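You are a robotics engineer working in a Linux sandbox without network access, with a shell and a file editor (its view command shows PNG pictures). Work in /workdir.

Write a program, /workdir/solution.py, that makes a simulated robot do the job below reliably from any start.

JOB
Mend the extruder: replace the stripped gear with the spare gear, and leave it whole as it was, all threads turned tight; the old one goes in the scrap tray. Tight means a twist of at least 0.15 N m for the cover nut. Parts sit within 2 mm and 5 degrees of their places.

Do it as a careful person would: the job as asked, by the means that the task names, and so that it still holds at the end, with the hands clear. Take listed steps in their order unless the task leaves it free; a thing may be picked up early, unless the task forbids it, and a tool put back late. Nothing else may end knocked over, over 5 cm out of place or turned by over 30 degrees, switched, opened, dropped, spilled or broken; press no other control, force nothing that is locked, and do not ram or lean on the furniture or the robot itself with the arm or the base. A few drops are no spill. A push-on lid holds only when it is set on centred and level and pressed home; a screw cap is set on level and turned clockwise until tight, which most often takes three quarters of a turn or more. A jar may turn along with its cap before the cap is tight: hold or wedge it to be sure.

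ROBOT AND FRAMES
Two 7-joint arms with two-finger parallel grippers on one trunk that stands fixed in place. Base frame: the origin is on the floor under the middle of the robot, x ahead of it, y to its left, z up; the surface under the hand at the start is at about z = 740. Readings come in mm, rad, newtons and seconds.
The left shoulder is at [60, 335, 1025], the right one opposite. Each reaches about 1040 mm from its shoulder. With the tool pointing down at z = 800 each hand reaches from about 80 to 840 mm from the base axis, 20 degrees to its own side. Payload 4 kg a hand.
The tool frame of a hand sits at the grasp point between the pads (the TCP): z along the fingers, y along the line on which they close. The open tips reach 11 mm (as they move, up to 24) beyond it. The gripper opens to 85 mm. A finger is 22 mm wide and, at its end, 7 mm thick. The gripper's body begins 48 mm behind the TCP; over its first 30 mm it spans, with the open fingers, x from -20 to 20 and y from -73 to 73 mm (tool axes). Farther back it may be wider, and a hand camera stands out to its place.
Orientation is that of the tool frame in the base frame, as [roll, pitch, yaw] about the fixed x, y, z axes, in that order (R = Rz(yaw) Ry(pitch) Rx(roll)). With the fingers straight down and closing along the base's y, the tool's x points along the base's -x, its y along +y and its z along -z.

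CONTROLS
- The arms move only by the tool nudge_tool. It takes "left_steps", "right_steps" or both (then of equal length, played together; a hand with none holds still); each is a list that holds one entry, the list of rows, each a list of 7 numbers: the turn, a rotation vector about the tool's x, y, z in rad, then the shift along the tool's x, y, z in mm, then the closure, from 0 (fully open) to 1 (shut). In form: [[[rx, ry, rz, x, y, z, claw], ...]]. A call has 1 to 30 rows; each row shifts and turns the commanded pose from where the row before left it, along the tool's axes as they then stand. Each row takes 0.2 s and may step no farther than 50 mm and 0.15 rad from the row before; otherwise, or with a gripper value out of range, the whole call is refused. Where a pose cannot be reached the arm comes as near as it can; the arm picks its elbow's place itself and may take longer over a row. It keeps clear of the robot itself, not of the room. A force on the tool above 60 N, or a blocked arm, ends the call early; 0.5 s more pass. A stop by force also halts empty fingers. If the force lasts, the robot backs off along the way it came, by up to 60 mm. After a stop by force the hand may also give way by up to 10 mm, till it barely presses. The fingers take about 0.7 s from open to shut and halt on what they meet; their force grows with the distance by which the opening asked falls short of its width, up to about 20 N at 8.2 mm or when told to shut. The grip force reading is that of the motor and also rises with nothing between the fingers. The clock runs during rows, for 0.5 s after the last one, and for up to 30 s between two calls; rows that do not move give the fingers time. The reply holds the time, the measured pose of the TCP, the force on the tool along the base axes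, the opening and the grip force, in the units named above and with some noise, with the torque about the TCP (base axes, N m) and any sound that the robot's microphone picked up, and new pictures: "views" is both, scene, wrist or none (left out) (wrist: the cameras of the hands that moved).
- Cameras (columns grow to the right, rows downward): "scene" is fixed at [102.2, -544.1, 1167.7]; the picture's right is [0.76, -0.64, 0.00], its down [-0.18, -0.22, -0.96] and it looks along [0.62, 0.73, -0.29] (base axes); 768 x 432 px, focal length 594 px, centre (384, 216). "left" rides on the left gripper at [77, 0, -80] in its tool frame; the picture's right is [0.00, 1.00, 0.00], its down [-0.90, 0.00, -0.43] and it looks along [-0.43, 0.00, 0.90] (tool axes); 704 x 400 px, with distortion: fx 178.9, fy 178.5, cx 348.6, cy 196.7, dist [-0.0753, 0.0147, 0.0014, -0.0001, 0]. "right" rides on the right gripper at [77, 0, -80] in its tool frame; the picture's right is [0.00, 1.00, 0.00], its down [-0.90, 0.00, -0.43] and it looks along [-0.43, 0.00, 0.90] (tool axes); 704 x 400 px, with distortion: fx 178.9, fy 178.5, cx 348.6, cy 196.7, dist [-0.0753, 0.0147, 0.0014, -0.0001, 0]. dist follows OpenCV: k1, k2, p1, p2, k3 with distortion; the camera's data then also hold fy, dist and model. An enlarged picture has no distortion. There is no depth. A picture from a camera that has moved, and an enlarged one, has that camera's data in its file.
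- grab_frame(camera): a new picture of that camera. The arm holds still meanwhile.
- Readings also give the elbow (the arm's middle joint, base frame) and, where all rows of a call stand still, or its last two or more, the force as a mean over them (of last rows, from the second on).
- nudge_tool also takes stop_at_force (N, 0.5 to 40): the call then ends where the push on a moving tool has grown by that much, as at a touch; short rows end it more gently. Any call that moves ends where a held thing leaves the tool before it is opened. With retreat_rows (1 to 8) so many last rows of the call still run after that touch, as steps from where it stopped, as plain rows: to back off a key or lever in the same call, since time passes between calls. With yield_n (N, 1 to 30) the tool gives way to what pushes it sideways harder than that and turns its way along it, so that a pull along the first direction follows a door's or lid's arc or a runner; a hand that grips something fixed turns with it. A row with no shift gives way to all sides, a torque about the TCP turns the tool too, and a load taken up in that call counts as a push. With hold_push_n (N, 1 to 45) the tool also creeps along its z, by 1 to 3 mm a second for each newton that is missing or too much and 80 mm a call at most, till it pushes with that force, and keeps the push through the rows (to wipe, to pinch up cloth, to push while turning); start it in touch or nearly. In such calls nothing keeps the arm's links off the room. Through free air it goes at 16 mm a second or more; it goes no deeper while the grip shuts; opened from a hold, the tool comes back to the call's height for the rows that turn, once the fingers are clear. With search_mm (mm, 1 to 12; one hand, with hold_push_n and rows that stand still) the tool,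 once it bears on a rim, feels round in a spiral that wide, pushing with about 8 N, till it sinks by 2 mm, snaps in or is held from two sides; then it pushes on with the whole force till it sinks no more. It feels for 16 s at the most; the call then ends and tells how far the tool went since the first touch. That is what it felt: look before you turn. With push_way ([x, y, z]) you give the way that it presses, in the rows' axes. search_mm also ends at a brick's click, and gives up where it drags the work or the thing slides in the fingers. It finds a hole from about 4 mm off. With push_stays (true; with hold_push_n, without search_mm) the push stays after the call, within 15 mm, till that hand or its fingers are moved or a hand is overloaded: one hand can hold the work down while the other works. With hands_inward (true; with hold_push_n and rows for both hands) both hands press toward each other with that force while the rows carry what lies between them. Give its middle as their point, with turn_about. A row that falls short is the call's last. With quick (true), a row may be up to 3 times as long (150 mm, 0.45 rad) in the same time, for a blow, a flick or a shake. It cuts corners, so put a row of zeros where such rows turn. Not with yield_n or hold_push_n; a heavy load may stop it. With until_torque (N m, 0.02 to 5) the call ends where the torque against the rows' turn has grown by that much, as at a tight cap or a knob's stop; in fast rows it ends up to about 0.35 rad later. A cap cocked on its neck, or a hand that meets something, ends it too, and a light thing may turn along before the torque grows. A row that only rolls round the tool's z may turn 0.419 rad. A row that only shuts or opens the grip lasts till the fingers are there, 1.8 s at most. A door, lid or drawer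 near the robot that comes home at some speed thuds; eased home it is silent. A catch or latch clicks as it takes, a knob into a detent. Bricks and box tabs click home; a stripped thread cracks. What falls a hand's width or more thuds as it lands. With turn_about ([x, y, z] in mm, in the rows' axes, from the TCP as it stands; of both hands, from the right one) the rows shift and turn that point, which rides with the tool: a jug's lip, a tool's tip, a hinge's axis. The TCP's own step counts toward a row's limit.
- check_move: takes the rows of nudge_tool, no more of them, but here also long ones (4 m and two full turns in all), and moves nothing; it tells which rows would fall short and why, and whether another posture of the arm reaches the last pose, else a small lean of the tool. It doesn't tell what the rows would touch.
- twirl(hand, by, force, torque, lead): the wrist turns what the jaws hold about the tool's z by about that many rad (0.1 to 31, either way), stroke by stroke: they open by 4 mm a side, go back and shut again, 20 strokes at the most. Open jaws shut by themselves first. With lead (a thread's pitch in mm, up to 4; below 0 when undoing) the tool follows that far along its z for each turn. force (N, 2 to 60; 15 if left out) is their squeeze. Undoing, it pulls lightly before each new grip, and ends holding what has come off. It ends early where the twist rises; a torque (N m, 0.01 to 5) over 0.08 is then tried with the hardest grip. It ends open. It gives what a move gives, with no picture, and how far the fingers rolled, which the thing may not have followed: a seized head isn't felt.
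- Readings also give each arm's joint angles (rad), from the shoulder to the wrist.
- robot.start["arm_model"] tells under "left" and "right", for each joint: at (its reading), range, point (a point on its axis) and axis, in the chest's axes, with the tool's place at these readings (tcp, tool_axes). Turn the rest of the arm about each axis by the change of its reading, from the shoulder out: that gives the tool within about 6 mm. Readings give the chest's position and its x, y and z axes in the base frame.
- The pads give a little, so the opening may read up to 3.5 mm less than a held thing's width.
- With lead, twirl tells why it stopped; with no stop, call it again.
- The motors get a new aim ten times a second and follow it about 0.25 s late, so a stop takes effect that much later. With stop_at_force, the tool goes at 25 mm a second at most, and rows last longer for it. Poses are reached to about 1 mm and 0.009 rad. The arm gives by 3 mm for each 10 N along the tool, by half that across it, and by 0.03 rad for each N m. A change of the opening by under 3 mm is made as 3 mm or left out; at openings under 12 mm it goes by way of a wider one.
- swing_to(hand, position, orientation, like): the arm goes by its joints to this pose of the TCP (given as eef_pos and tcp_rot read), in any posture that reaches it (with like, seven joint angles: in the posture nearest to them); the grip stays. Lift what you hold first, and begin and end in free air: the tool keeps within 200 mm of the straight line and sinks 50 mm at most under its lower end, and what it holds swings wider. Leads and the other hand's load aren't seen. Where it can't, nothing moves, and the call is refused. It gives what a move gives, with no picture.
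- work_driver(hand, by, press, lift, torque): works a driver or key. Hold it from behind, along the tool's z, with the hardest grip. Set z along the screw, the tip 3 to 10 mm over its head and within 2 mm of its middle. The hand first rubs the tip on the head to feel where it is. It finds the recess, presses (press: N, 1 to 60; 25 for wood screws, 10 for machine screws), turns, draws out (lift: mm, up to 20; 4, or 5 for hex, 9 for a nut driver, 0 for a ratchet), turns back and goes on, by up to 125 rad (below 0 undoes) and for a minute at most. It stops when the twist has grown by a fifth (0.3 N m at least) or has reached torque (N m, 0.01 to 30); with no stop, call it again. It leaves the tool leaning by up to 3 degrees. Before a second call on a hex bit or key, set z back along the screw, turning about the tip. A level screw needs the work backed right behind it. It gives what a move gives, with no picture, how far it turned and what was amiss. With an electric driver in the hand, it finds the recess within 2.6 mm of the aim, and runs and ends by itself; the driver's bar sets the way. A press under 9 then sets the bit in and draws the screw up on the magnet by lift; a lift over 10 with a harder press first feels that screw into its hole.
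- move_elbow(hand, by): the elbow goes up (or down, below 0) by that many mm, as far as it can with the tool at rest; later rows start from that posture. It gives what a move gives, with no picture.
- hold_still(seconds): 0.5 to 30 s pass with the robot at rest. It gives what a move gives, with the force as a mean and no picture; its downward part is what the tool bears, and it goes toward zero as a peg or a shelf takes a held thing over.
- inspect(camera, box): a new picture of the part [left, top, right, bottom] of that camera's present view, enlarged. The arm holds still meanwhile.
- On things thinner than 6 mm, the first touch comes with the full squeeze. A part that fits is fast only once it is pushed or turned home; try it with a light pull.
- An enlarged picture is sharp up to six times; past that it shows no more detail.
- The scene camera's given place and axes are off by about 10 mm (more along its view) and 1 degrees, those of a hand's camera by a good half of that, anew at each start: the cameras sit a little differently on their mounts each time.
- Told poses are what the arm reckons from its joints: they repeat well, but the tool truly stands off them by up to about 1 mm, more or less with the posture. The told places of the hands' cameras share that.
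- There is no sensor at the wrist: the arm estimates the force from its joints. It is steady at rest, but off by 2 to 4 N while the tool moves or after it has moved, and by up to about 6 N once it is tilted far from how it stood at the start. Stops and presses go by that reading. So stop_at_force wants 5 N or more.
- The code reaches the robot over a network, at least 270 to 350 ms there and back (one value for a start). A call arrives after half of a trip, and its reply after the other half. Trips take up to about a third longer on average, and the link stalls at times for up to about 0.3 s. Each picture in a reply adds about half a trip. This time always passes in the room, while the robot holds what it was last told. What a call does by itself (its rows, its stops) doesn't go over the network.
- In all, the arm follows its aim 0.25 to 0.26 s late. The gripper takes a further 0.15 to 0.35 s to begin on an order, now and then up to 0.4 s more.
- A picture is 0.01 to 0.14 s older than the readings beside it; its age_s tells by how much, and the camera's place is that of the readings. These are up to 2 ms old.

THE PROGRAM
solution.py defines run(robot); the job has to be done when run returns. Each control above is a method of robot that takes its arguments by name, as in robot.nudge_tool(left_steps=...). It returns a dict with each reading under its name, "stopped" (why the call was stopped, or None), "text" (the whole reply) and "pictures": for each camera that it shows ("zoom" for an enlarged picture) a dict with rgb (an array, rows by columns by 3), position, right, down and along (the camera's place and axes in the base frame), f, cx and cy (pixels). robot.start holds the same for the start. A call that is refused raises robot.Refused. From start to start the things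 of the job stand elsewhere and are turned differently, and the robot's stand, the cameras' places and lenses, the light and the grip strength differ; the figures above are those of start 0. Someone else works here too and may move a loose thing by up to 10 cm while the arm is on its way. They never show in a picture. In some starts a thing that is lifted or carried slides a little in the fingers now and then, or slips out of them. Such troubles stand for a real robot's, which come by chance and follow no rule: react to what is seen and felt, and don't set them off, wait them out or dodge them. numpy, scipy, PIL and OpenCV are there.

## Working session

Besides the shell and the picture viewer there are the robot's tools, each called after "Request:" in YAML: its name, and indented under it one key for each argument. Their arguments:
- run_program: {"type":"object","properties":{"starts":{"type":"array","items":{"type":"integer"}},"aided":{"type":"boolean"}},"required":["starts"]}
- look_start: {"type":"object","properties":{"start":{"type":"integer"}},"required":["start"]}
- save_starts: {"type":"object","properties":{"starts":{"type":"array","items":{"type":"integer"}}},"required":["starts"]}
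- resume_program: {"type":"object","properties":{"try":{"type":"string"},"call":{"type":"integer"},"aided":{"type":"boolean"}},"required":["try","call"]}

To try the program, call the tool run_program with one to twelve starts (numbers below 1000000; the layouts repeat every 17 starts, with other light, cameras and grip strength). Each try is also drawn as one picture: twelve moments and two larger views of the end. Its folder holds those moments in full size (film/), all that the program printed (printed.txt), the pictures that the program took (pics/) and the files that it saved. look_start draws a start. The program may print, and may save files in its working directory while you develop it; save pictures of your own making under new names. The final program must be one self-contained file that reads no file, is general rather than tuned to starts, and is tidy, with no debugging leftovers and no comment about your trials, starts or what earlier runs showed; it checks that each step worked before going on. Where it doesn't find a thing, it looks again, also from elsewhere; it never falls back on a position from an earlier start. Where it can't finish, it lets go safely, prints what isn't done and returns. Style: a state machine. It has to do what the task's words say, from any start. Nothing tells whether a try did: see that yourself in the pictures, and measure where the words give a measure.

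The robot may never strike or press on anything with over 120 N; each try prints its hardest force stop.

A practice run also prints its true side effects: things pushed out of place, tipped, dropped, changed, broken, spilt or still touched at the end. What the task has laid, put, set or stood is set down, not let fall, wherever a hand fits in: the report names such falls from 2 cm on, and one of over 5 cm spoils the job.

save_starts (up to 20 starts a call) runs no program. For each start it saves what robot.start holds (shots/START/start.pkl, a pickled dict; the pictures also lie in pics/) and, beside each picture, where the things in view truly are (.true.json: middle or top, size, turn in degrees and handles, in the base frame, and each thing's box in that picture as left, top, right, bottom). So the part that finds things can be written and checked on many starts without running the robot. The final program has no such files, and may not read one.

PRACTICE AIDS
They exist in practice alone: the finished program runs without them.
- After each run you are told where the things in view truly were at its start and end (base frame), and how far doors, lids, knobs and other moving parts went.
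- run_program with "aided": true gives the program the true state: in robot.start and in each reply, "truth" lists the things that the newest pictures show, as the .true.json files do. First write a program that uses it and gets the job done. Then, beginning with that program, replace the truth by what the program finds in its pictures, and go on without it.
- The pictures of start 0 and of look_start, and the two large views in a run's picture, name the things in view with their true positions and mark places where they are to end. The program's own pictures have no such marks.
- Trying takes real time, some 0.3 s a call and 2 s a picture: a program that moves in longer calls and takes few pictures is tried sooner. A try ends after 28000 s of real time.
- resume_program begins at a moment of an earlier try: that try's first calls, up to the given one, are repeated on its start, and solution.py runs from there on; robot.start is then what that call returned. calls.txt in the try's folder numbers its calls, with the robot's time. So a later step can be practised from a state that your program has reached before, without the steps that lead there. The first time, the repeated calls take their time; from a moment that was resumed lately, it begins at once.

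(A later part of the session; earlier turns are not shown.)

View /workdir/dev/m_scene0.png

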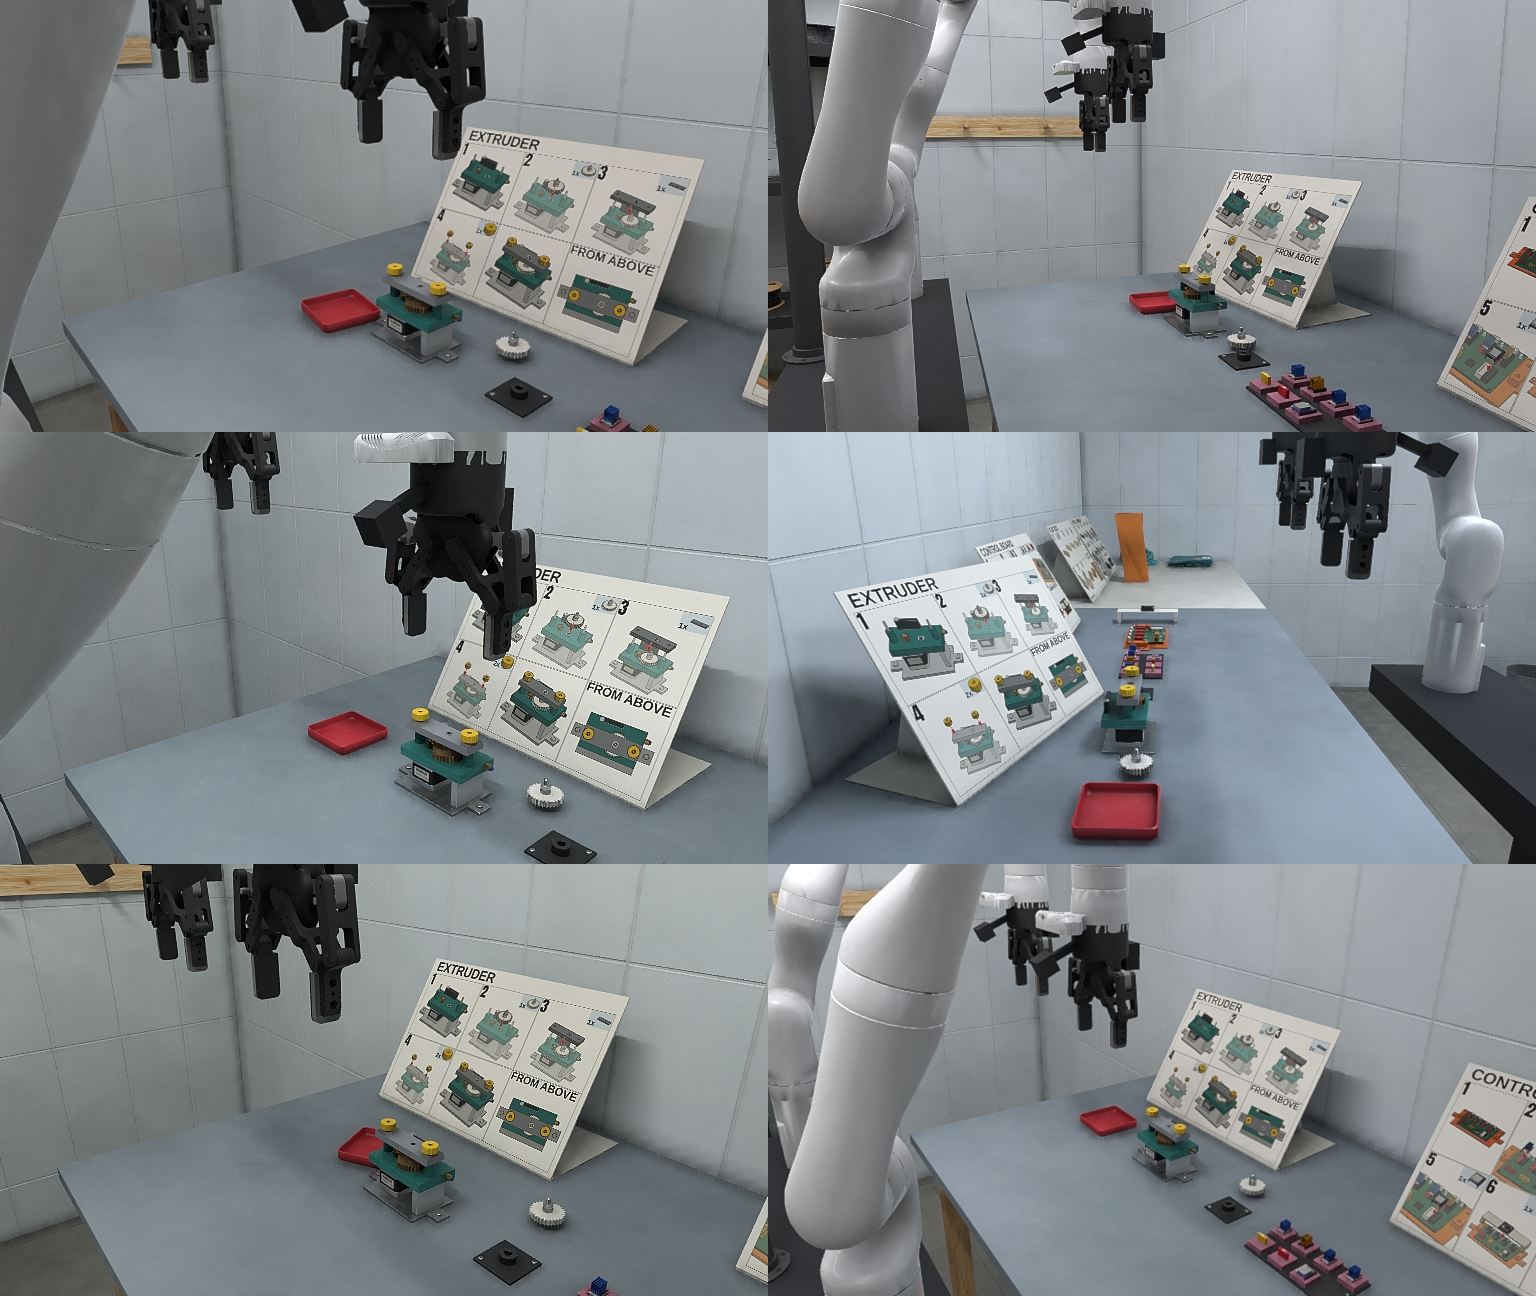

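View /workdir/dev/m_scene1.png

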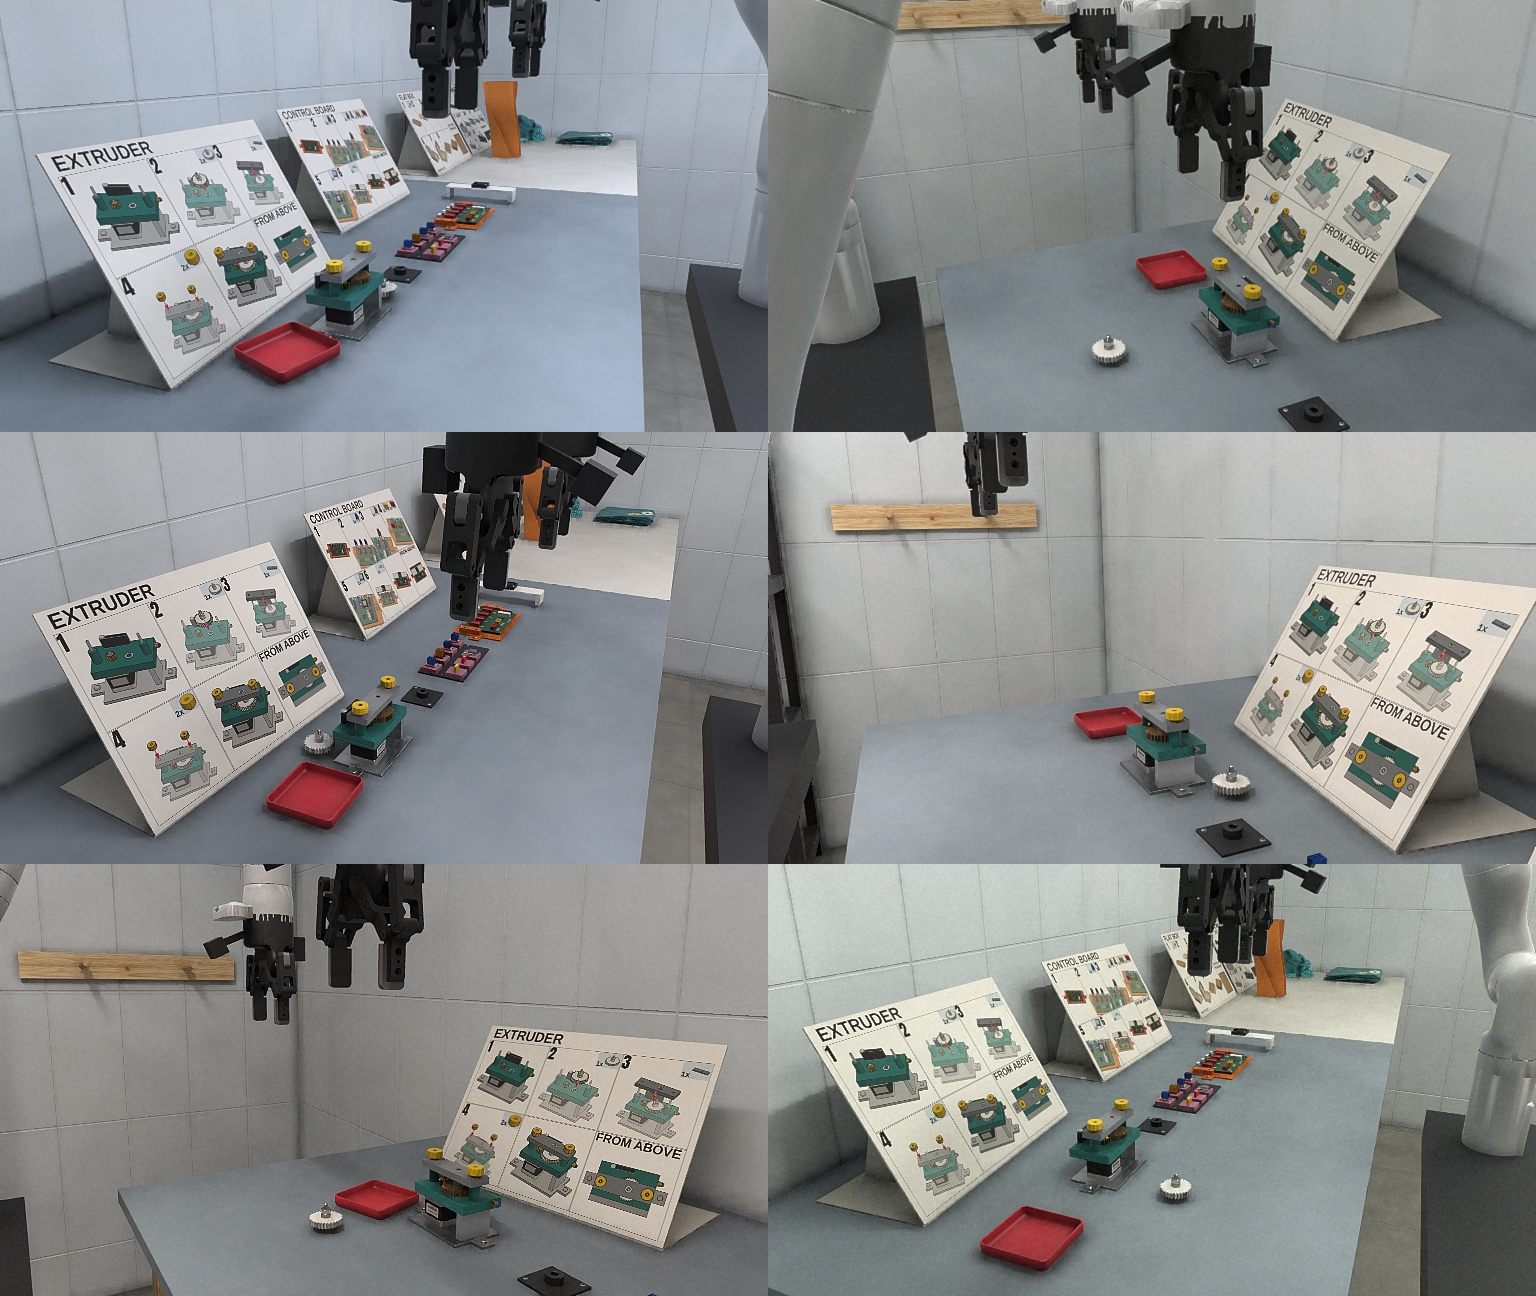

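View /workdir/dev/m_scene2.png

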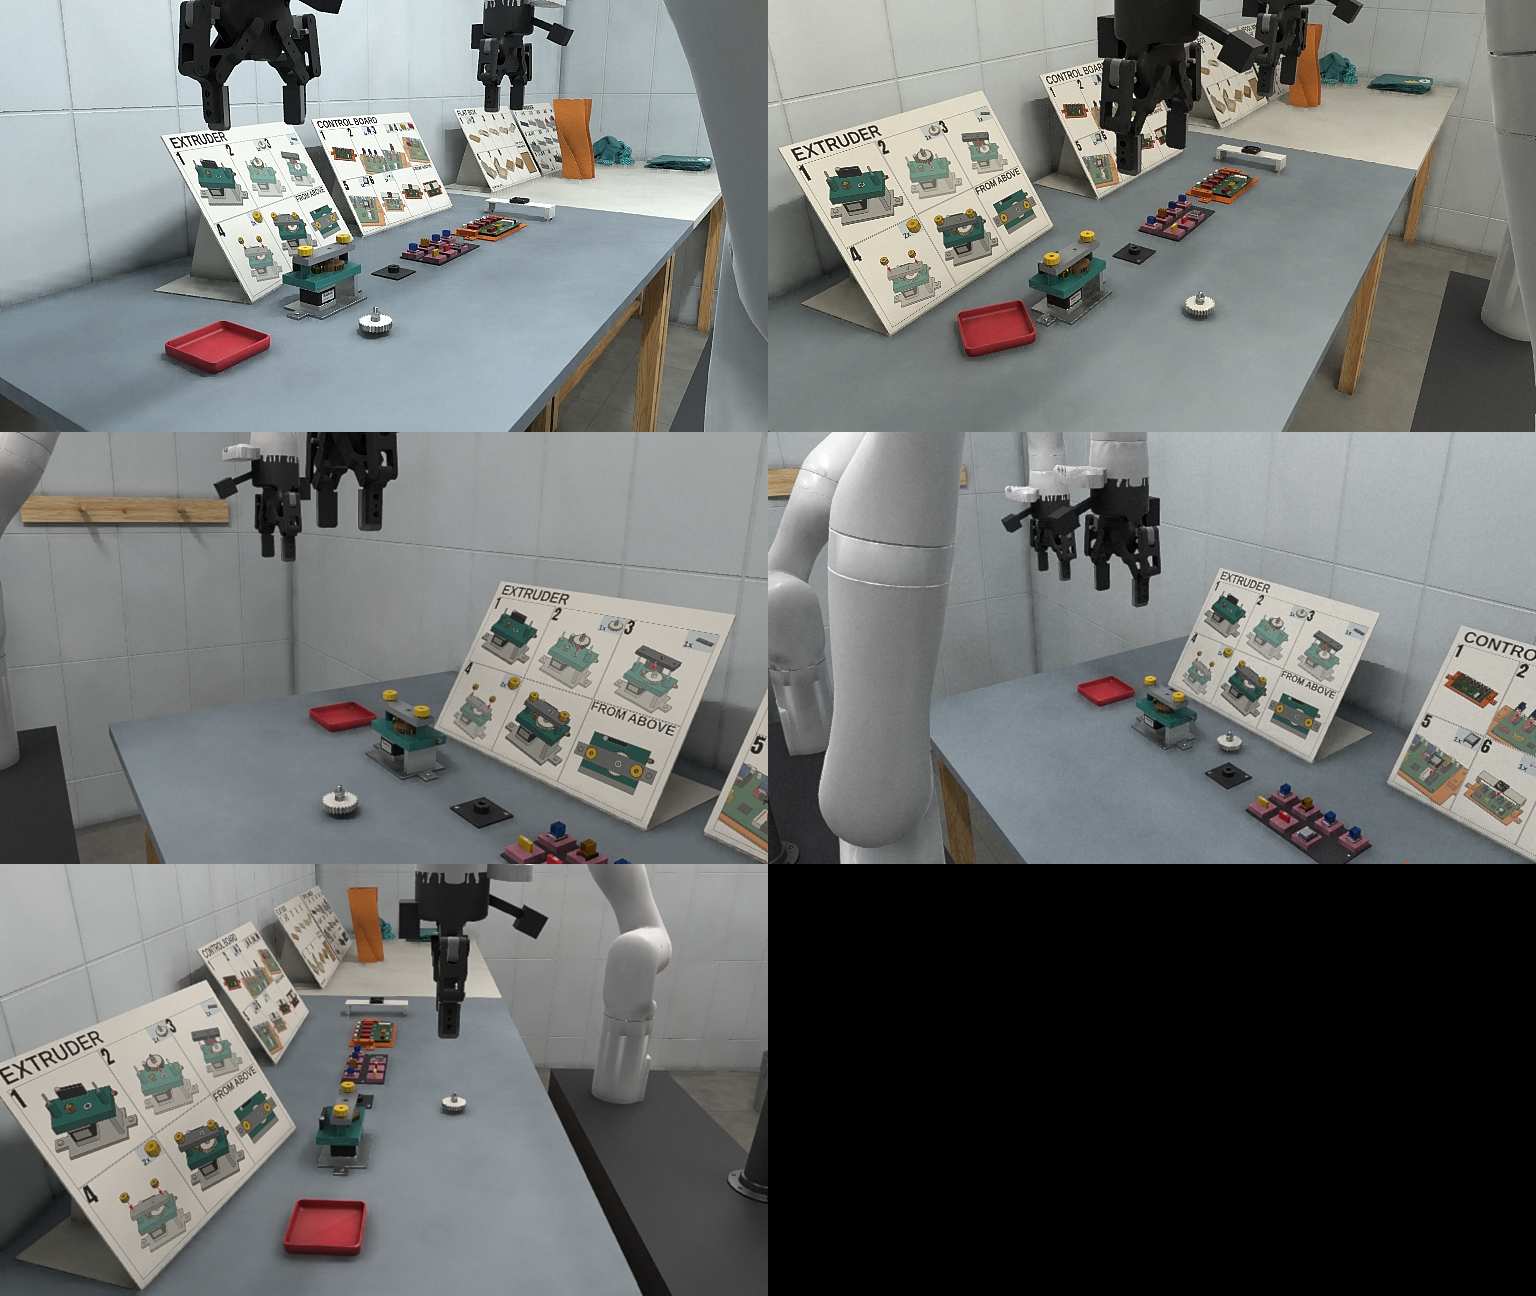

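```bash
cd /workdir; cat > dev/base.py <<'E'
import numpy as np, cv2, pickle, time
from scipy.spatial.transform import Rotation as Rot
def down(yaw=0.0, tilt=0.0):
    return Rot.from_euler('z',yaw).as_matrix()@np.diag([-1.,1,-1])@Rot.from_euler('y',tilt).as_matrix()
class B:
    def __init__(s,robot):
        s.r=robot; s.last=robot.start; s.claw={'left':0.,'right':0.}; s.n=0; s.log=[]
    def pose(s,h):
        return np.array(s.last[h+'_eef_pos'],float), Rot.from_euler('xyz',s.last[h+'_tcp_rot']).as_matrix()
    def call(s,name,**k):
        r=getattr(s.r,name)(**k)
        if 'left_eef_pos' in r: s.last=r
        return r
    def show(s,h,tag=''):
        r=s.last
        print(tag,'t',r['clock'],r[h+'_eef_pos'],r[h+'_tcp_rot'],'F',r[h+'_contact_force'],'T',r[h+'_ft_torque'],'w',r[h+'_width'],r[h+'_gripper_force'],'stop',r['stopped'])
    def move(s,h,p=None,R=None,claw=None,step=40,rstep=.13,extra=0,**k):
        p0,R0=s.pose(h)
        p=p0 if p is None else np.array(p,float); R=R0 if R is None else R
        if claw is not None: s.claw[h]=claw
        rv=Rot.from_matrix(R0.T@R).as_rotvec()
        n=int(max(1,np.ceil(np.linalg.norm(p-p0)/step),np.ceil(np.linalg.norm(rv)/rstep)))
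        rows=[];Rc=R0
        for i in range(n):
            rows.append([*(rv/n),*(Rc.T@(p-p0)/n),s.claw[h]]); Rc=Rc@Rot.from_rotvec(rv/n).as_matrix()
        rows+=[[0,0,0,0,0,0,s.claw[h]]]*extra
        rows=[[float(x) for x in r] for r in rows]
        for i in range(0,len(rows),30):
            r=s.call('nudge_tool',**{h+'_steps':[rows[i:i+30]]},**k)
        return r
    def zoom(s,h,P,half,tag=''):
        pic=s.call('grab_frame',camera=h)['pictures'][h]
        d=np.array(P)-pic['position']; c=np.array([d@pic['right'],d@pic['down'],d@pic['along']])
        uv=cv2.projectPoints(c[None],np.zeros(3),np.zeros(3),np.array([[pic['f'],0,pic['cx']],[0,pic.get('fy',pic['f']),pic['cy']],[0,0,1]]),np.array(pic.get('dist',np.zeros(5))))[0].ravel()
        box=[int(uv[0]-half),int(uv[1]-half),int(uv[0]+half),int(uv[1]+half)]
        r=s.call('inspect',camera=h,box=box)
        z=r['pictures']['zoom']
        print('zoom',tag,box,{k:(v.shape if k=='rgb' else v) for k,v in z.items()})
        return z
def find(truth,name):
    return [t for t in truth if t['name']==name and 'centre' in t]
E
cat dev/base.py > solution.py; cat >> solution.py <<'E'
def run(robot):
    b=B(robot); T=robot.start['truth']
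    print(type(T), T if not isinstance(T,list) else T[0])
    c=np.array([631,23,825.]); g=np.array([706,-97,759.])
    b.move('left',[400,350,1100],down())
    h='right'
    r=b.move(h,c+[0,0,80],down()); b.show(h); print(r['text'])
    b.zoom(h,c,90,'top')
    r=b.move(h,c+[-60,0,50],down()); b.show(h)
    b.zoom(h,c,90,'top')
    r=b.move(h,c+[-90,0,20],down(0,-0.7)); b.show(h)
    b.zoom(h,c-[0,0,20],90,'front')
    r=b.move(h,c+[-20,0,120],down(0,-0.4)); b.show(h)
    b.zoom(h,[800,20,840],150,'card')
    b.zoom(h,[800,100,880],60,'card')
    b.zoom(h,[800,0,880],60,'card')
    r=b.move(h,g+[-50,-20,120],down(0,0)); b.show(h)
    r=b.move(h,g+[-80,-20,50],down(0,-.6)); b.show(h)
    b.zoom(h,g,60,'gear')
    r=b.move(h,g+[-50,-20,150],down(0,0)); b.show(h)
    r=b.move(h,c+[0,-120,50],down(1.57,-.4)); b.show(h)
    b.zoom(h,c,80,'side')
E
```

```text
(no output)
```

Request:
run_program:
  starts: [0]
  aided: true

```text
start 0: the program ran to its end; ended at 28 s after 25 calls; force stops 0; side effects: none; picture: runs/002_start0/film.png
truly, at the start (base frame, mm): spare gear middle [706.0, -97.0, 759.0], turned -147.0 degrees; extruder cover middle [631.0, 23.0, 825.0], turned -90.0 degrees; cover nut middle [631.0, 68.0, 837.0], turned -90.0 degrees; cover nut middle [631.0, -22.0, 837.0], turned -90.0 degrees; stripped gear middle [631.0, 13.0, 808.0], turned -84.0 degrees; scrap tray top [594.0, 160.0, 744.0], turned -10.0 degrees; yellow fuse middle [605.0, -274.0, 756.0], turned -90.0 degrees; blue motor driver middle [657.0, -274.0, 759.0], turned -90.0 degrees; wireless module middle [605.0, -364.0, 754.0], turned -90.0 degrees; gold motor driver middle [657.0, -319.0, 759.0], turned -90.0 degrees; scrap tray middle [594.0, 160.0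, 749.0], turned 170.0 degrees; blue motor driver middle [657.0, -364.0, 759.0], turned -90.0 degrees
truly, at the end (base frame, mm): spare gear middle [706.0, -97.0, 759.0], turned -147.0 degrees; extruder cover middle [631.0, 23.0, 825.0], turned -90.0 degrees; cover nut middle [631.0, 68.0, 837.0], turned -90.0 degrees; cover nut middle [631.0, -22.0, 837.0], turned -90.0 degrees; stripped gear middle [631.0, 13.0, 808.0], turned -84.0 degrees; scrap tray top [594.0, 160.0, 744.0], turned -10.0 degrees; blue motor driver middle [657.0, -274.0, 759.0], turned -90.0 degrees; yellow fuse middle [605.0, -274.0, 756.0], turned -90.0 degrees; gold motor driver middle [657.0, -319.0, 759.0], turned -90.0 degrees; extruder leaflet middle [888.0, -8.0, 873.0], turned -87.0 degrees; blue motor driver middle [657.0, -364.0, 759.0], turned -90.0 degrees; wireless module middle [605.0, -364.0, 754.0], turned -90.0 degrees; scrap tray middle [594.0, 160.0, 749.0], turned 170.0 degrees; blue motor driver middle [657.0, -409.0, 759.0], turned -90.0 degrees
': array([ 4.314e-01,  8.000e-04, -9.022e-01]), 'f': 370.2, 'cx': 348.6, 'cy': 48.1, 'age_s': 0.085, 'rgb': (397, 704, 3)}
 t 10.9 [540.5, 23.5, 844.5] [3.131, 0.698, 3.135] F [0.4, -0.7, 1.2] T [0.05, 0.18, 0.12] w 85.3 0.1 stop None
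zoom front [259, 137, 439, 317] {'position': array([430.2,  22.3, 856.9]), 'right': array([0.0016, 1.    , 0.0097]), 'down': array([ 0.4135, -0.0096,  0.9104]), 'along': array([ 0.9104,  0.0025, -0.4136]), 'f': 377.4, 'cx': 350.9, 'cy': 129.9, 'age_s': 0.111, 'rgb': (397, 704, 3)}
 t 13.9 [611.3, 23.9, 944.7] [-3.14, 0.402, -3.135] F [-0.1, -0.3, -0.8] T [0.02, -0.01, 0.12] w 85.3 0.1 stop None
zoom card [196, 91, 496, 391] {'position': array([509. ,  21.8, 988.8]), 'right': array([-0.0043,  1.    , -0.0016]), 'down': array([0.6598, 0.004 , 0.7514]), 'along': array([ 0.7514,  0.0021, -0.6598]), 'f': 216.1, 'cx': 355.3, 'cy': 138.4, 'age_s': 0.097, 'rgb': (397, 704, 3)}
zoom card [335, 203, 455, 323] {'position': array([509. ,  21.8, 988.7]), 'right': array([-0.0043,  1.    , -0.0017]), 'down': array([0.6599, 0.0041, 0.7513]), 'along': array([ 0.7513,  0.0021, -0.66  ]), 'f': 556.2, 'cx': 198.5, 'cy': -19.5, 'age_s': 0.111, 'rgb': (397, 704, 3)}
zoom card [274, 203, 394, 323] {'position': array([509. ,  21.8, 988.7]), 'right': array([-0.0043,  1.    , -0.0017]), 'down': array([0.6599, 0.0041, 0.7513]), 'along': array([ 0.7513,  0.0021, -0.66  ]), 'f': 562.9, 'cx': 400.5, 'cy': -19.8, 'age_s': 0.107, 'rgb': (397, 704, 3)}
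 t 18.7 [655.8, -117.0, 880.3] [3.14, 0.0, 3.14] F [0.4, -0.5, -0.7] T [0.09, 0.16, 0.02] w 85.3 0.1 stop None
 t 21.0 [625.3, -118.0, 808.3] [-3.14, 0.599, 3.136] F [0.8, -1.3, 1.2] T [0.14, 0.36, 0.18] w 85.3 0.1 stop None
zoom gear [309, 165, 429, 285] {'position': array([ 516.6, -118.7,  832. ]), 'right': array([ 8.5e-03,  1.0e+00, -8.0e-04]), 'down': array([ 0.5041, -0.0036,  0.8637]), 'along': array([ 0.8637, -0.0077, -0.5041]), 'f': 574.7, 'cx': 283.4, 'cy': 103.8, 'age_s': 0.09, 'rgb': (397, 704, 3)}
 t 24.4 [656.4, -116.5, 909.3] [3.14, 0.0, -3.133] F [0.2, -1.3, -1.3] T [0.16, 0.05, 0.08] w 85.3 0.0 stop None
 t 27.4 [641.4, -104.9, 888.2] [3.061, 0.25, -2.19] F [-0.7, -0.5, -1.5] T [0.06, 0.08, 0.04] w 85.3 0.1 stop None
zoom side [328, 170, 488, 330] {'position': array([ 591. , -186.3,  947.2]), 'right': array([-0.823 ,  0.5628,  0.0773]), 'down': array([0.4745, 0.6063, 0.6383]), 'along': array([ 0.3124,  0.562 , -0.766 ]), 'f': 412.9, 'cx': 203.1, 'cy': 65.0, 'age_s': 0.093, 'rgb': (397, 704, 3)}
```

```bash
cd /workdir; ls -R runs/002_start0; head -c 5000 runs/002_start0/printed.txt | cut -c1-400; cat runs/002_start0/calls.txt | cut -c1-200
```

```text
runs/002_start0:
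calls.txt
film
film.png
pics
printed.txt
solution.py

runs/002_start0/film:
00_0s.png
01_5s.png
02_5s.png
03_11s.png
04_11s.png
05_16s.png
06_16s.png
07_21s.png
08_21s.png
09_27s.png
10_27s.png
11_28s.png

runs/002_start0/pics:
000_left.json
000_left.png
000_right.json
000_right.png
000_scene.json
000_scene.png
004_right.json
004_right.png
005_zoom.json
005_zoom.png
007_right.json
007_right.png
008_zoom.json
008_zoom.png
011_right.json
011_right.png
012_zoom.json
012_zoom.png
014_right.json
014_right.png
015_zoom.json
015_zoom.png
016_right.json
016_right.png
017_zoom.json
017_zoom.png
018_right.json
018_right.png
020_zoom.json
020_zoom.png
023_right.json
023_right.png
025_zoom.json
025_zoom.png
029_right.json
029_right.png
030_zoom.json
030_zoom.png
<class 'list'> {'name': 'spare gear', 'centre': [706.0, -97.0, 759.0], 'size': [48.0, 47.0, 38.0], 'yaw': -147.0, 'tilt': 0, 'foot_top_z': [740.0, 778.0]}
 t 5.1 [630.6, 23.6, 904.7] [-3.138, -0.002, -3.142] F [-1.1, -0.5, -1.3] T [0.08, -0.14, 0.06] w 85.3 0.0 stop None
clock: 5.1
left_eef_pos: [399.5, 350.0, 1099.4]
left_tcp_rot: [3.141, 0.0, -3.142]
left_contact_force: [0.0, -1.1, 0.5]
left_ft_torque: [0.27, -0.02, 0.01]
left_width: 85.3
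left_gripper_force: 0.1
left_joint angles: [-0.937, 0.154, -1.012, 1.595, 0.133, 1.464, 3.058]
left_elbow: [88.1, 383.0, 1440.8]
right_eef_pos: [630.6, 23.6, 904.7]
right_tcp_rot: [-3.138, -0.002, -3.142]
right_contact_force: [-1.1, -0.5, -1.3]
right_ft_torque: [0.08, -0.14, 0.06]
right_width: 85.3
right_gripper_force: 0.0
right_joint angles: [0.374, 1.105, -0.733, 0.625, 0.641, 1.55, 2.365]
right_elbow: [411.0, -199.8, 1218.0]
right joints allow a turn about the tool's z of: [5.76, -0.698]
chest position: [-0.1, -0.1, 1024.8]
chest axes: [[1.0, 0.0, 0.0], [0.0, 1.0, 0.0], [0.0, 0.0, 1.0]]
zoom top [259, 107, 439, 287] {'position': array([553.8,  21.4, 984.9]), 'right': array([0.0015, 1.    , 0.0015]), 'down': array([ 0.9019, -0.002 ,  0.432 ]), 'along': array([ 4.320e-01,  7.000e-04, -9.019e-01]), 'f': 379.0, 'cx': 351.0, 'cy': 198.3, 'age_s': 0.098, 'rgb': (397, 704, 3)}
 t 7.5 [571.1, 21.7, 875.5] [-3.141, 0.003, 3.14] F [-0.1, -0.5, -1.1] T [0.09, 0.14, -0.08] w 85.3 0.0 stop None
zoom top [260, 174, 440, 354] {'position': array([493.8,  20.6, 955.5]), 'right': array([0.0015, 1.    , 0.0017]), 'down': array([ 0.9022, -0.0021,  0.4314]), 'along': array([ 4.314e-01,  8.000e-04, -9.022e-01]), 'f': 370.2, 'cx': 348.6, 'cy': 48.1, 'age_s': 0.085, 'rgb': (397, 704, 3)}
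 t 10.9 [540.5, 23.5, 844.5] [3.131, 0.698, 3.135] F [0.4, -0.7, 1.2] T [0.05, 0.18, 0.12] w 85.3 0.1 stop None
zoom front [259, 137, 439, 317] {'position': array([430.2,  22.3, 856.9]), 'right': array([0.0016, 1.    , 0.0097]), 'down': array([ 0.4135, -0.0096,  0.9104]), 'along': array([ 0.9104,  0.0025, -0.4136]), 'f': 377.4, 'cx': 350.9, 'cy': 129.9, 'age_s': 0.111, 'rgb': (397, 704, 3)}
 t 13.9 [611.3, 23.9, 944.7] [-3.14, 0.402, -3.135] F [-0.1, -0.3, -0.8] T [0.02, -0.01, 0.12] w 85.3 0.1 stop None
zoom card [196, 91, 496, 391] {'position': array([509. ,  21.8, 988.8]), 'right': array([-0.0043,  1.    , -0.0016]), 'down': array([0.6598, 0.004 , 0.7514]), 'along': array([ 0.7514,  0.0021, -0.6598]), 'f': 216.1, 'cx': 355.3, 'cy': 138.4, 'age_s': 0.097, 'rgb': (397, 704, 3)}
zoom card [335, 203, 455, 323] {'position': array([509. ,  21.8, 988.7]), 'right': array([-0.0043,  1.    , -0.0017]), 'down': array([0.6599, 0.0041, 0.7513]), 'along': array([ 0.7513,  0.0021, -0.66  ]), 'f': 556.2, 'cx': 198.5, 'cy': -19.5, 'age_s': 0.111, 'rgb': (397, 704, 3)}
zoom card [274, 203, 394, 323] {'position': array([509. ,  21.8, 988.7]), 'right': array([-0.0043,  1.    , -0.0017]), 'down': array([0.6599, 0.0041, 0.7513]), 'along': array([ 0.7513,  0.0021, -0.66  ]), 'f': 562.9, 'cx': 400.5, 'cy': -19.8, 'age_s': 0.107, 'rgb': (397, 704, 3)}
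 t 18.7 [655.8, -117.0, 880.3] [3.14, 0.0, 3.14] F [0.4, -0.5, -0.7] T [0.09, 0.16, 0.02] w 85.3 0.1 stop None
 t 21.0 [625.3, -118.0, 808.3] [-3.14, 0.599, 3.136] F [0.8, -1.3, 1.2] T [0.14, 0.36, 0.18] w 85.3 0.1 stop None
zoom gear [309, 165, 429, 285] {'position': array([ 516.6, -118.7,  832. ]), 'right': array([ 8.5e-03,  1.0e+00, -8.0e-04]), 'down': array([ 0.5041, -0.0036,  0.8637]), 'along': array([ 0.8637, -0.0077, -0.5041]), 'f': 574.7, 'cx': 283.4, 'cy': 103.8, 'age_s': 0.09, 'rgb': (397, 704, 3)}
 t 24.4 [656.4, -116.5, 909.3] [3.14, 0.0, -3.133] F [0.2, -1.3, -1.3] T [0.16, 0.05, 0.08] w 85.3 0.0 stop None
 t 27.4 [641.4, -104.9, 888.2] [3.061, 0.25, -2.19] F [-0.7, -0.5, -1.5] T [0.06, 0.08, 0.04] w 85.3 0.1 stop None
zoom side [328, 170, 488, 330] {'position': array([ 591. , -186.3,  947.2]), 'right': array([-0.823 ,  0.5628,  0.0773]), 'down': array([0.4745, 0.6063, 0.6383]), 'along': array([ 0.3124,  0.562 , -0.766 ]), 'f': 412.9, 'cx': 203.1, 'cy': 65.0, 'age_s': 0.093, 'rgb': (397, 704, 3)}
1 2.5 s nudge_tool
2 5.1 s nudge_tool
3 5.5 s grab_frame
4 6.0 s inspect
5 7.5 s nudge_tool
6 7.8 s grab_frame
7 8.3 s inspect
8 10.9 s nudge_tool
9 11.3 s grab_frame
10 11.8 s inspect
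11 13.9 s nudge_tool
12 14.2 s grab_frame
13 14.7 s inspect
14 15.2 s grab_frame
15 15.8 s inspect
16 16.3 s grab_frame
17 16.7 s inspect
18 18.7 s nudge_tool
19 21.0 s nudge_tool
20 21.4 s grab_frame
21 21.9 s inspect
22 24.4 s nudge_tool
23 27.4 s nudge_tool
24 27.7 s grab_frame
25 28.2 s inspect
```

View /workdir/runs/002_start0/film.png

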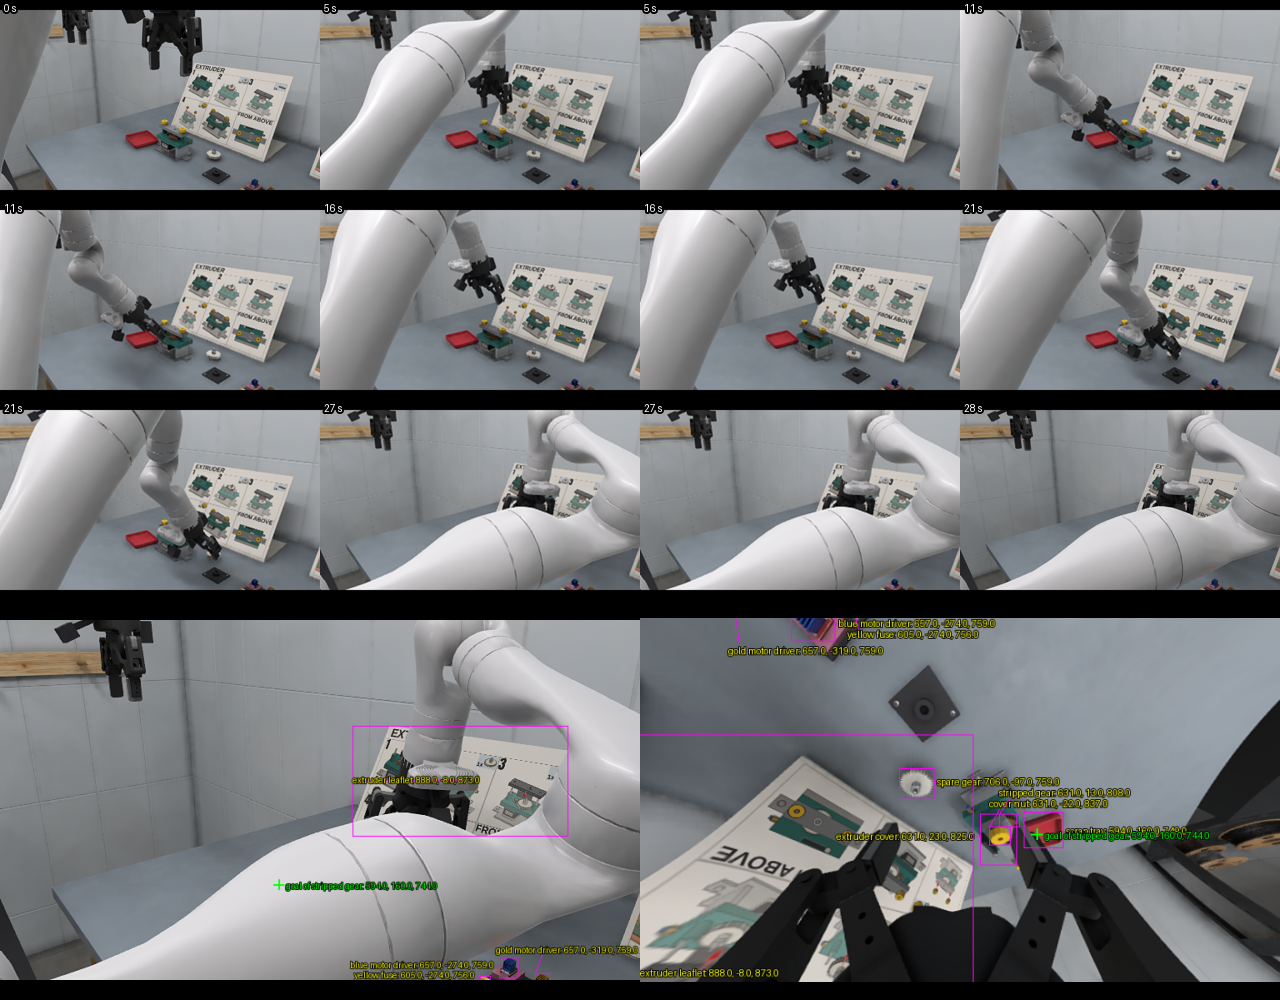

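```bash
cd /workdir; cat > dev/mont.py <<'E'
import sys,cv2,numpy as np
out=sys.argv[1]; cols=int(sys.argv[2]); fs=sys.argv[3:]
ims=[]
for f in fs:
    i=cv2.imread(f); c=np.zeros((400,704,3),np.uint8)
    if i.shape[1]>704 or i.shape[0]>400:
        k=min(704/i.shape[1],400/i.shape[0]); i=cv2.resize(i,None,fx=k,fy=k,interpolation=cv2.INTER_AREA)
    c[:i.shape[0],:i.shape[1]]=i[:400,:704]
    cv2.putText(c,'/'.join(f.split('/')[-3:]),(4,14),0,.45,(0,255,255),1); ims.append(c)
while len(ims)%cols: ims.append(ims[0]*0)
cv2.imwrite(out,np.vstack([np.hstack(ims[i:i+cols]) for i in range(0,len(ims),cols)]))
E
python3 dev/mont.py dev/m.png 2 runs/002_start0/pics/*zoom.png
```

```text
(no output)
```

View /workdir/dev/m.png

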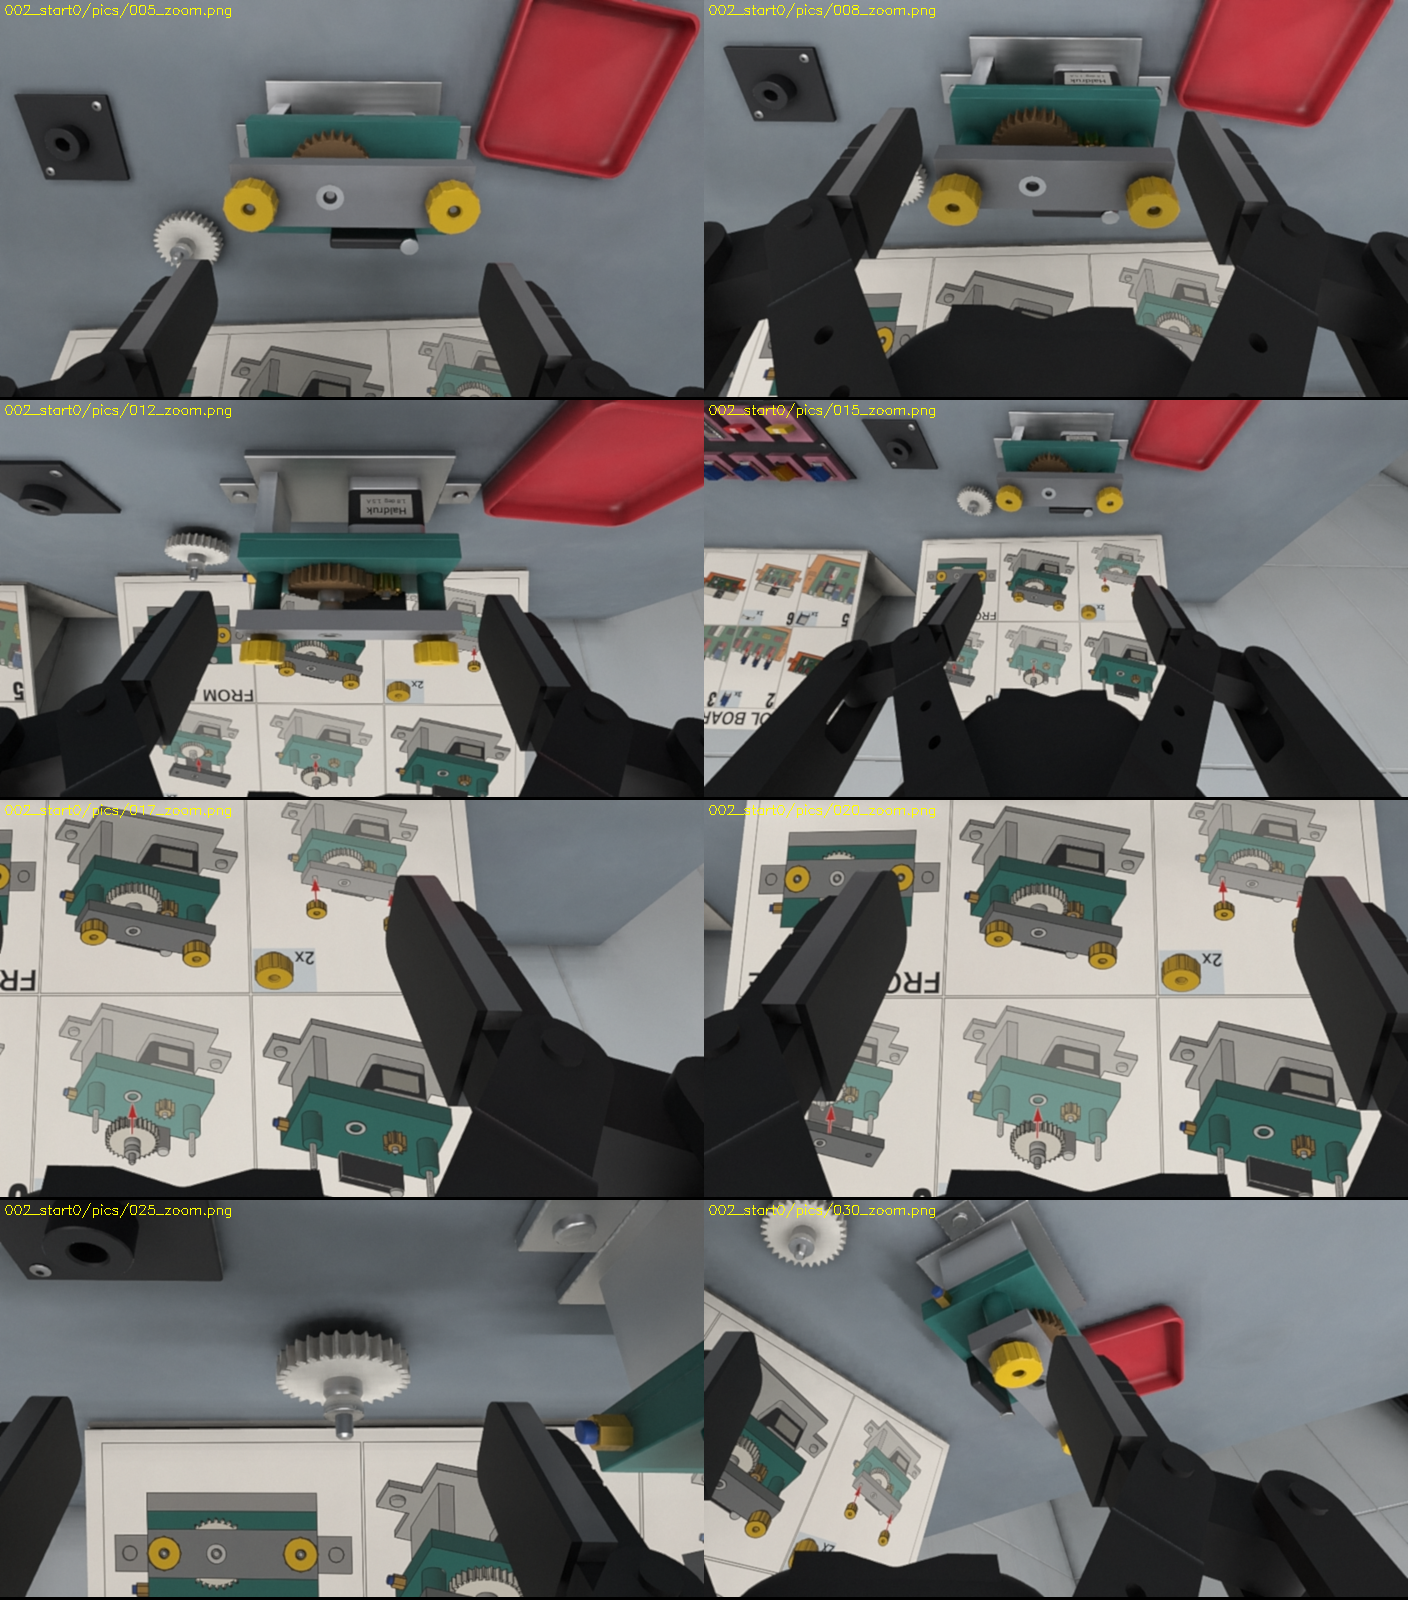

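```bash
cd /workdir; python3 - <<'E'
s=open('dev/base.py').read()
s=s.replace("box=[int(uv[0]-half),int(uv[1]-half),int(uv[0]+half),int(uv[1]+half)]","box=[int(uv[0]-half),int(uv[1]-half*.565),int(uv[0]+half),int(uv[1]+half*.565)]")
s=s.replace("print('zoom',tag,box,{k:(v.shape if k=='rgb' else v) for k,v in z.items()})","print('zoom',tag,box,z['f'],z['rgb'].shape)")
s+='''
def tr(r,*names):
    for t in r.get('truth',[]):
        if 'centre' in t and any(n in t['name'] for n in names): print('    truth',t['name'],t['centre'],t['yaw'],t['tilt'],t['foot_top_z'])
def txt(r):
    print('   |'+'\\n   |'.join(l for l in r['text'].split('\\n') if not l.startswith(('left_','right_','chest','clock'))), [k for k in r if not k.startswith(('left_','right_','chest','clock'))])
'''
open('dev/base.py','w').write(s)
E
cat dev/base.py > solution.py; cat >> solution.py <<'E'
def run(robot):
    b=B(robot)
    c=np.array([631,23,825.]); n=np.array([631,-22,837.])
    b.move('left',[400,350,1100],down())
    h='right'
    r=b.move(h,n+[0,0,60],down(),claw=.5); b.show(h)
    for i in range(3):
        b.call('nudge_tool',right_steps=[[[0,0,0,0,0,0,.5]]]); b.show(h,'zero')
    for i in range(5):
        b.call('nudge_tool',right_steps=[[[0,0,0,0.3,0,0,.5]]]); b.show(h,'x.3')
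    for i in range(5):
        b.call('nudge_tool',right_steps=[[[0,0,0,0,0.3,0,.5]]]); b.show(h,'y.3')
    for i in range(4):
        b.move(h,n+[0,0,40],down()); b.show(h,'abs')
    b.zoom(h,n,59)
    b.move(h,n+[0,0,19],down()); b.show(h,'abs')
    b.move(h,n+[0,0,19],down()); b.show(h,'abs')
    b.zoom(h,n,59)
    r=b.call('twirl',hand=h,by=-31,lead=-1.0); b.show(h,'twirl'); txt(r)
    r=b.call('grab_frame',camera=h); tr(r,'nut')
    b.zoom(h,n,59)
E
```

```text
(no output)
```

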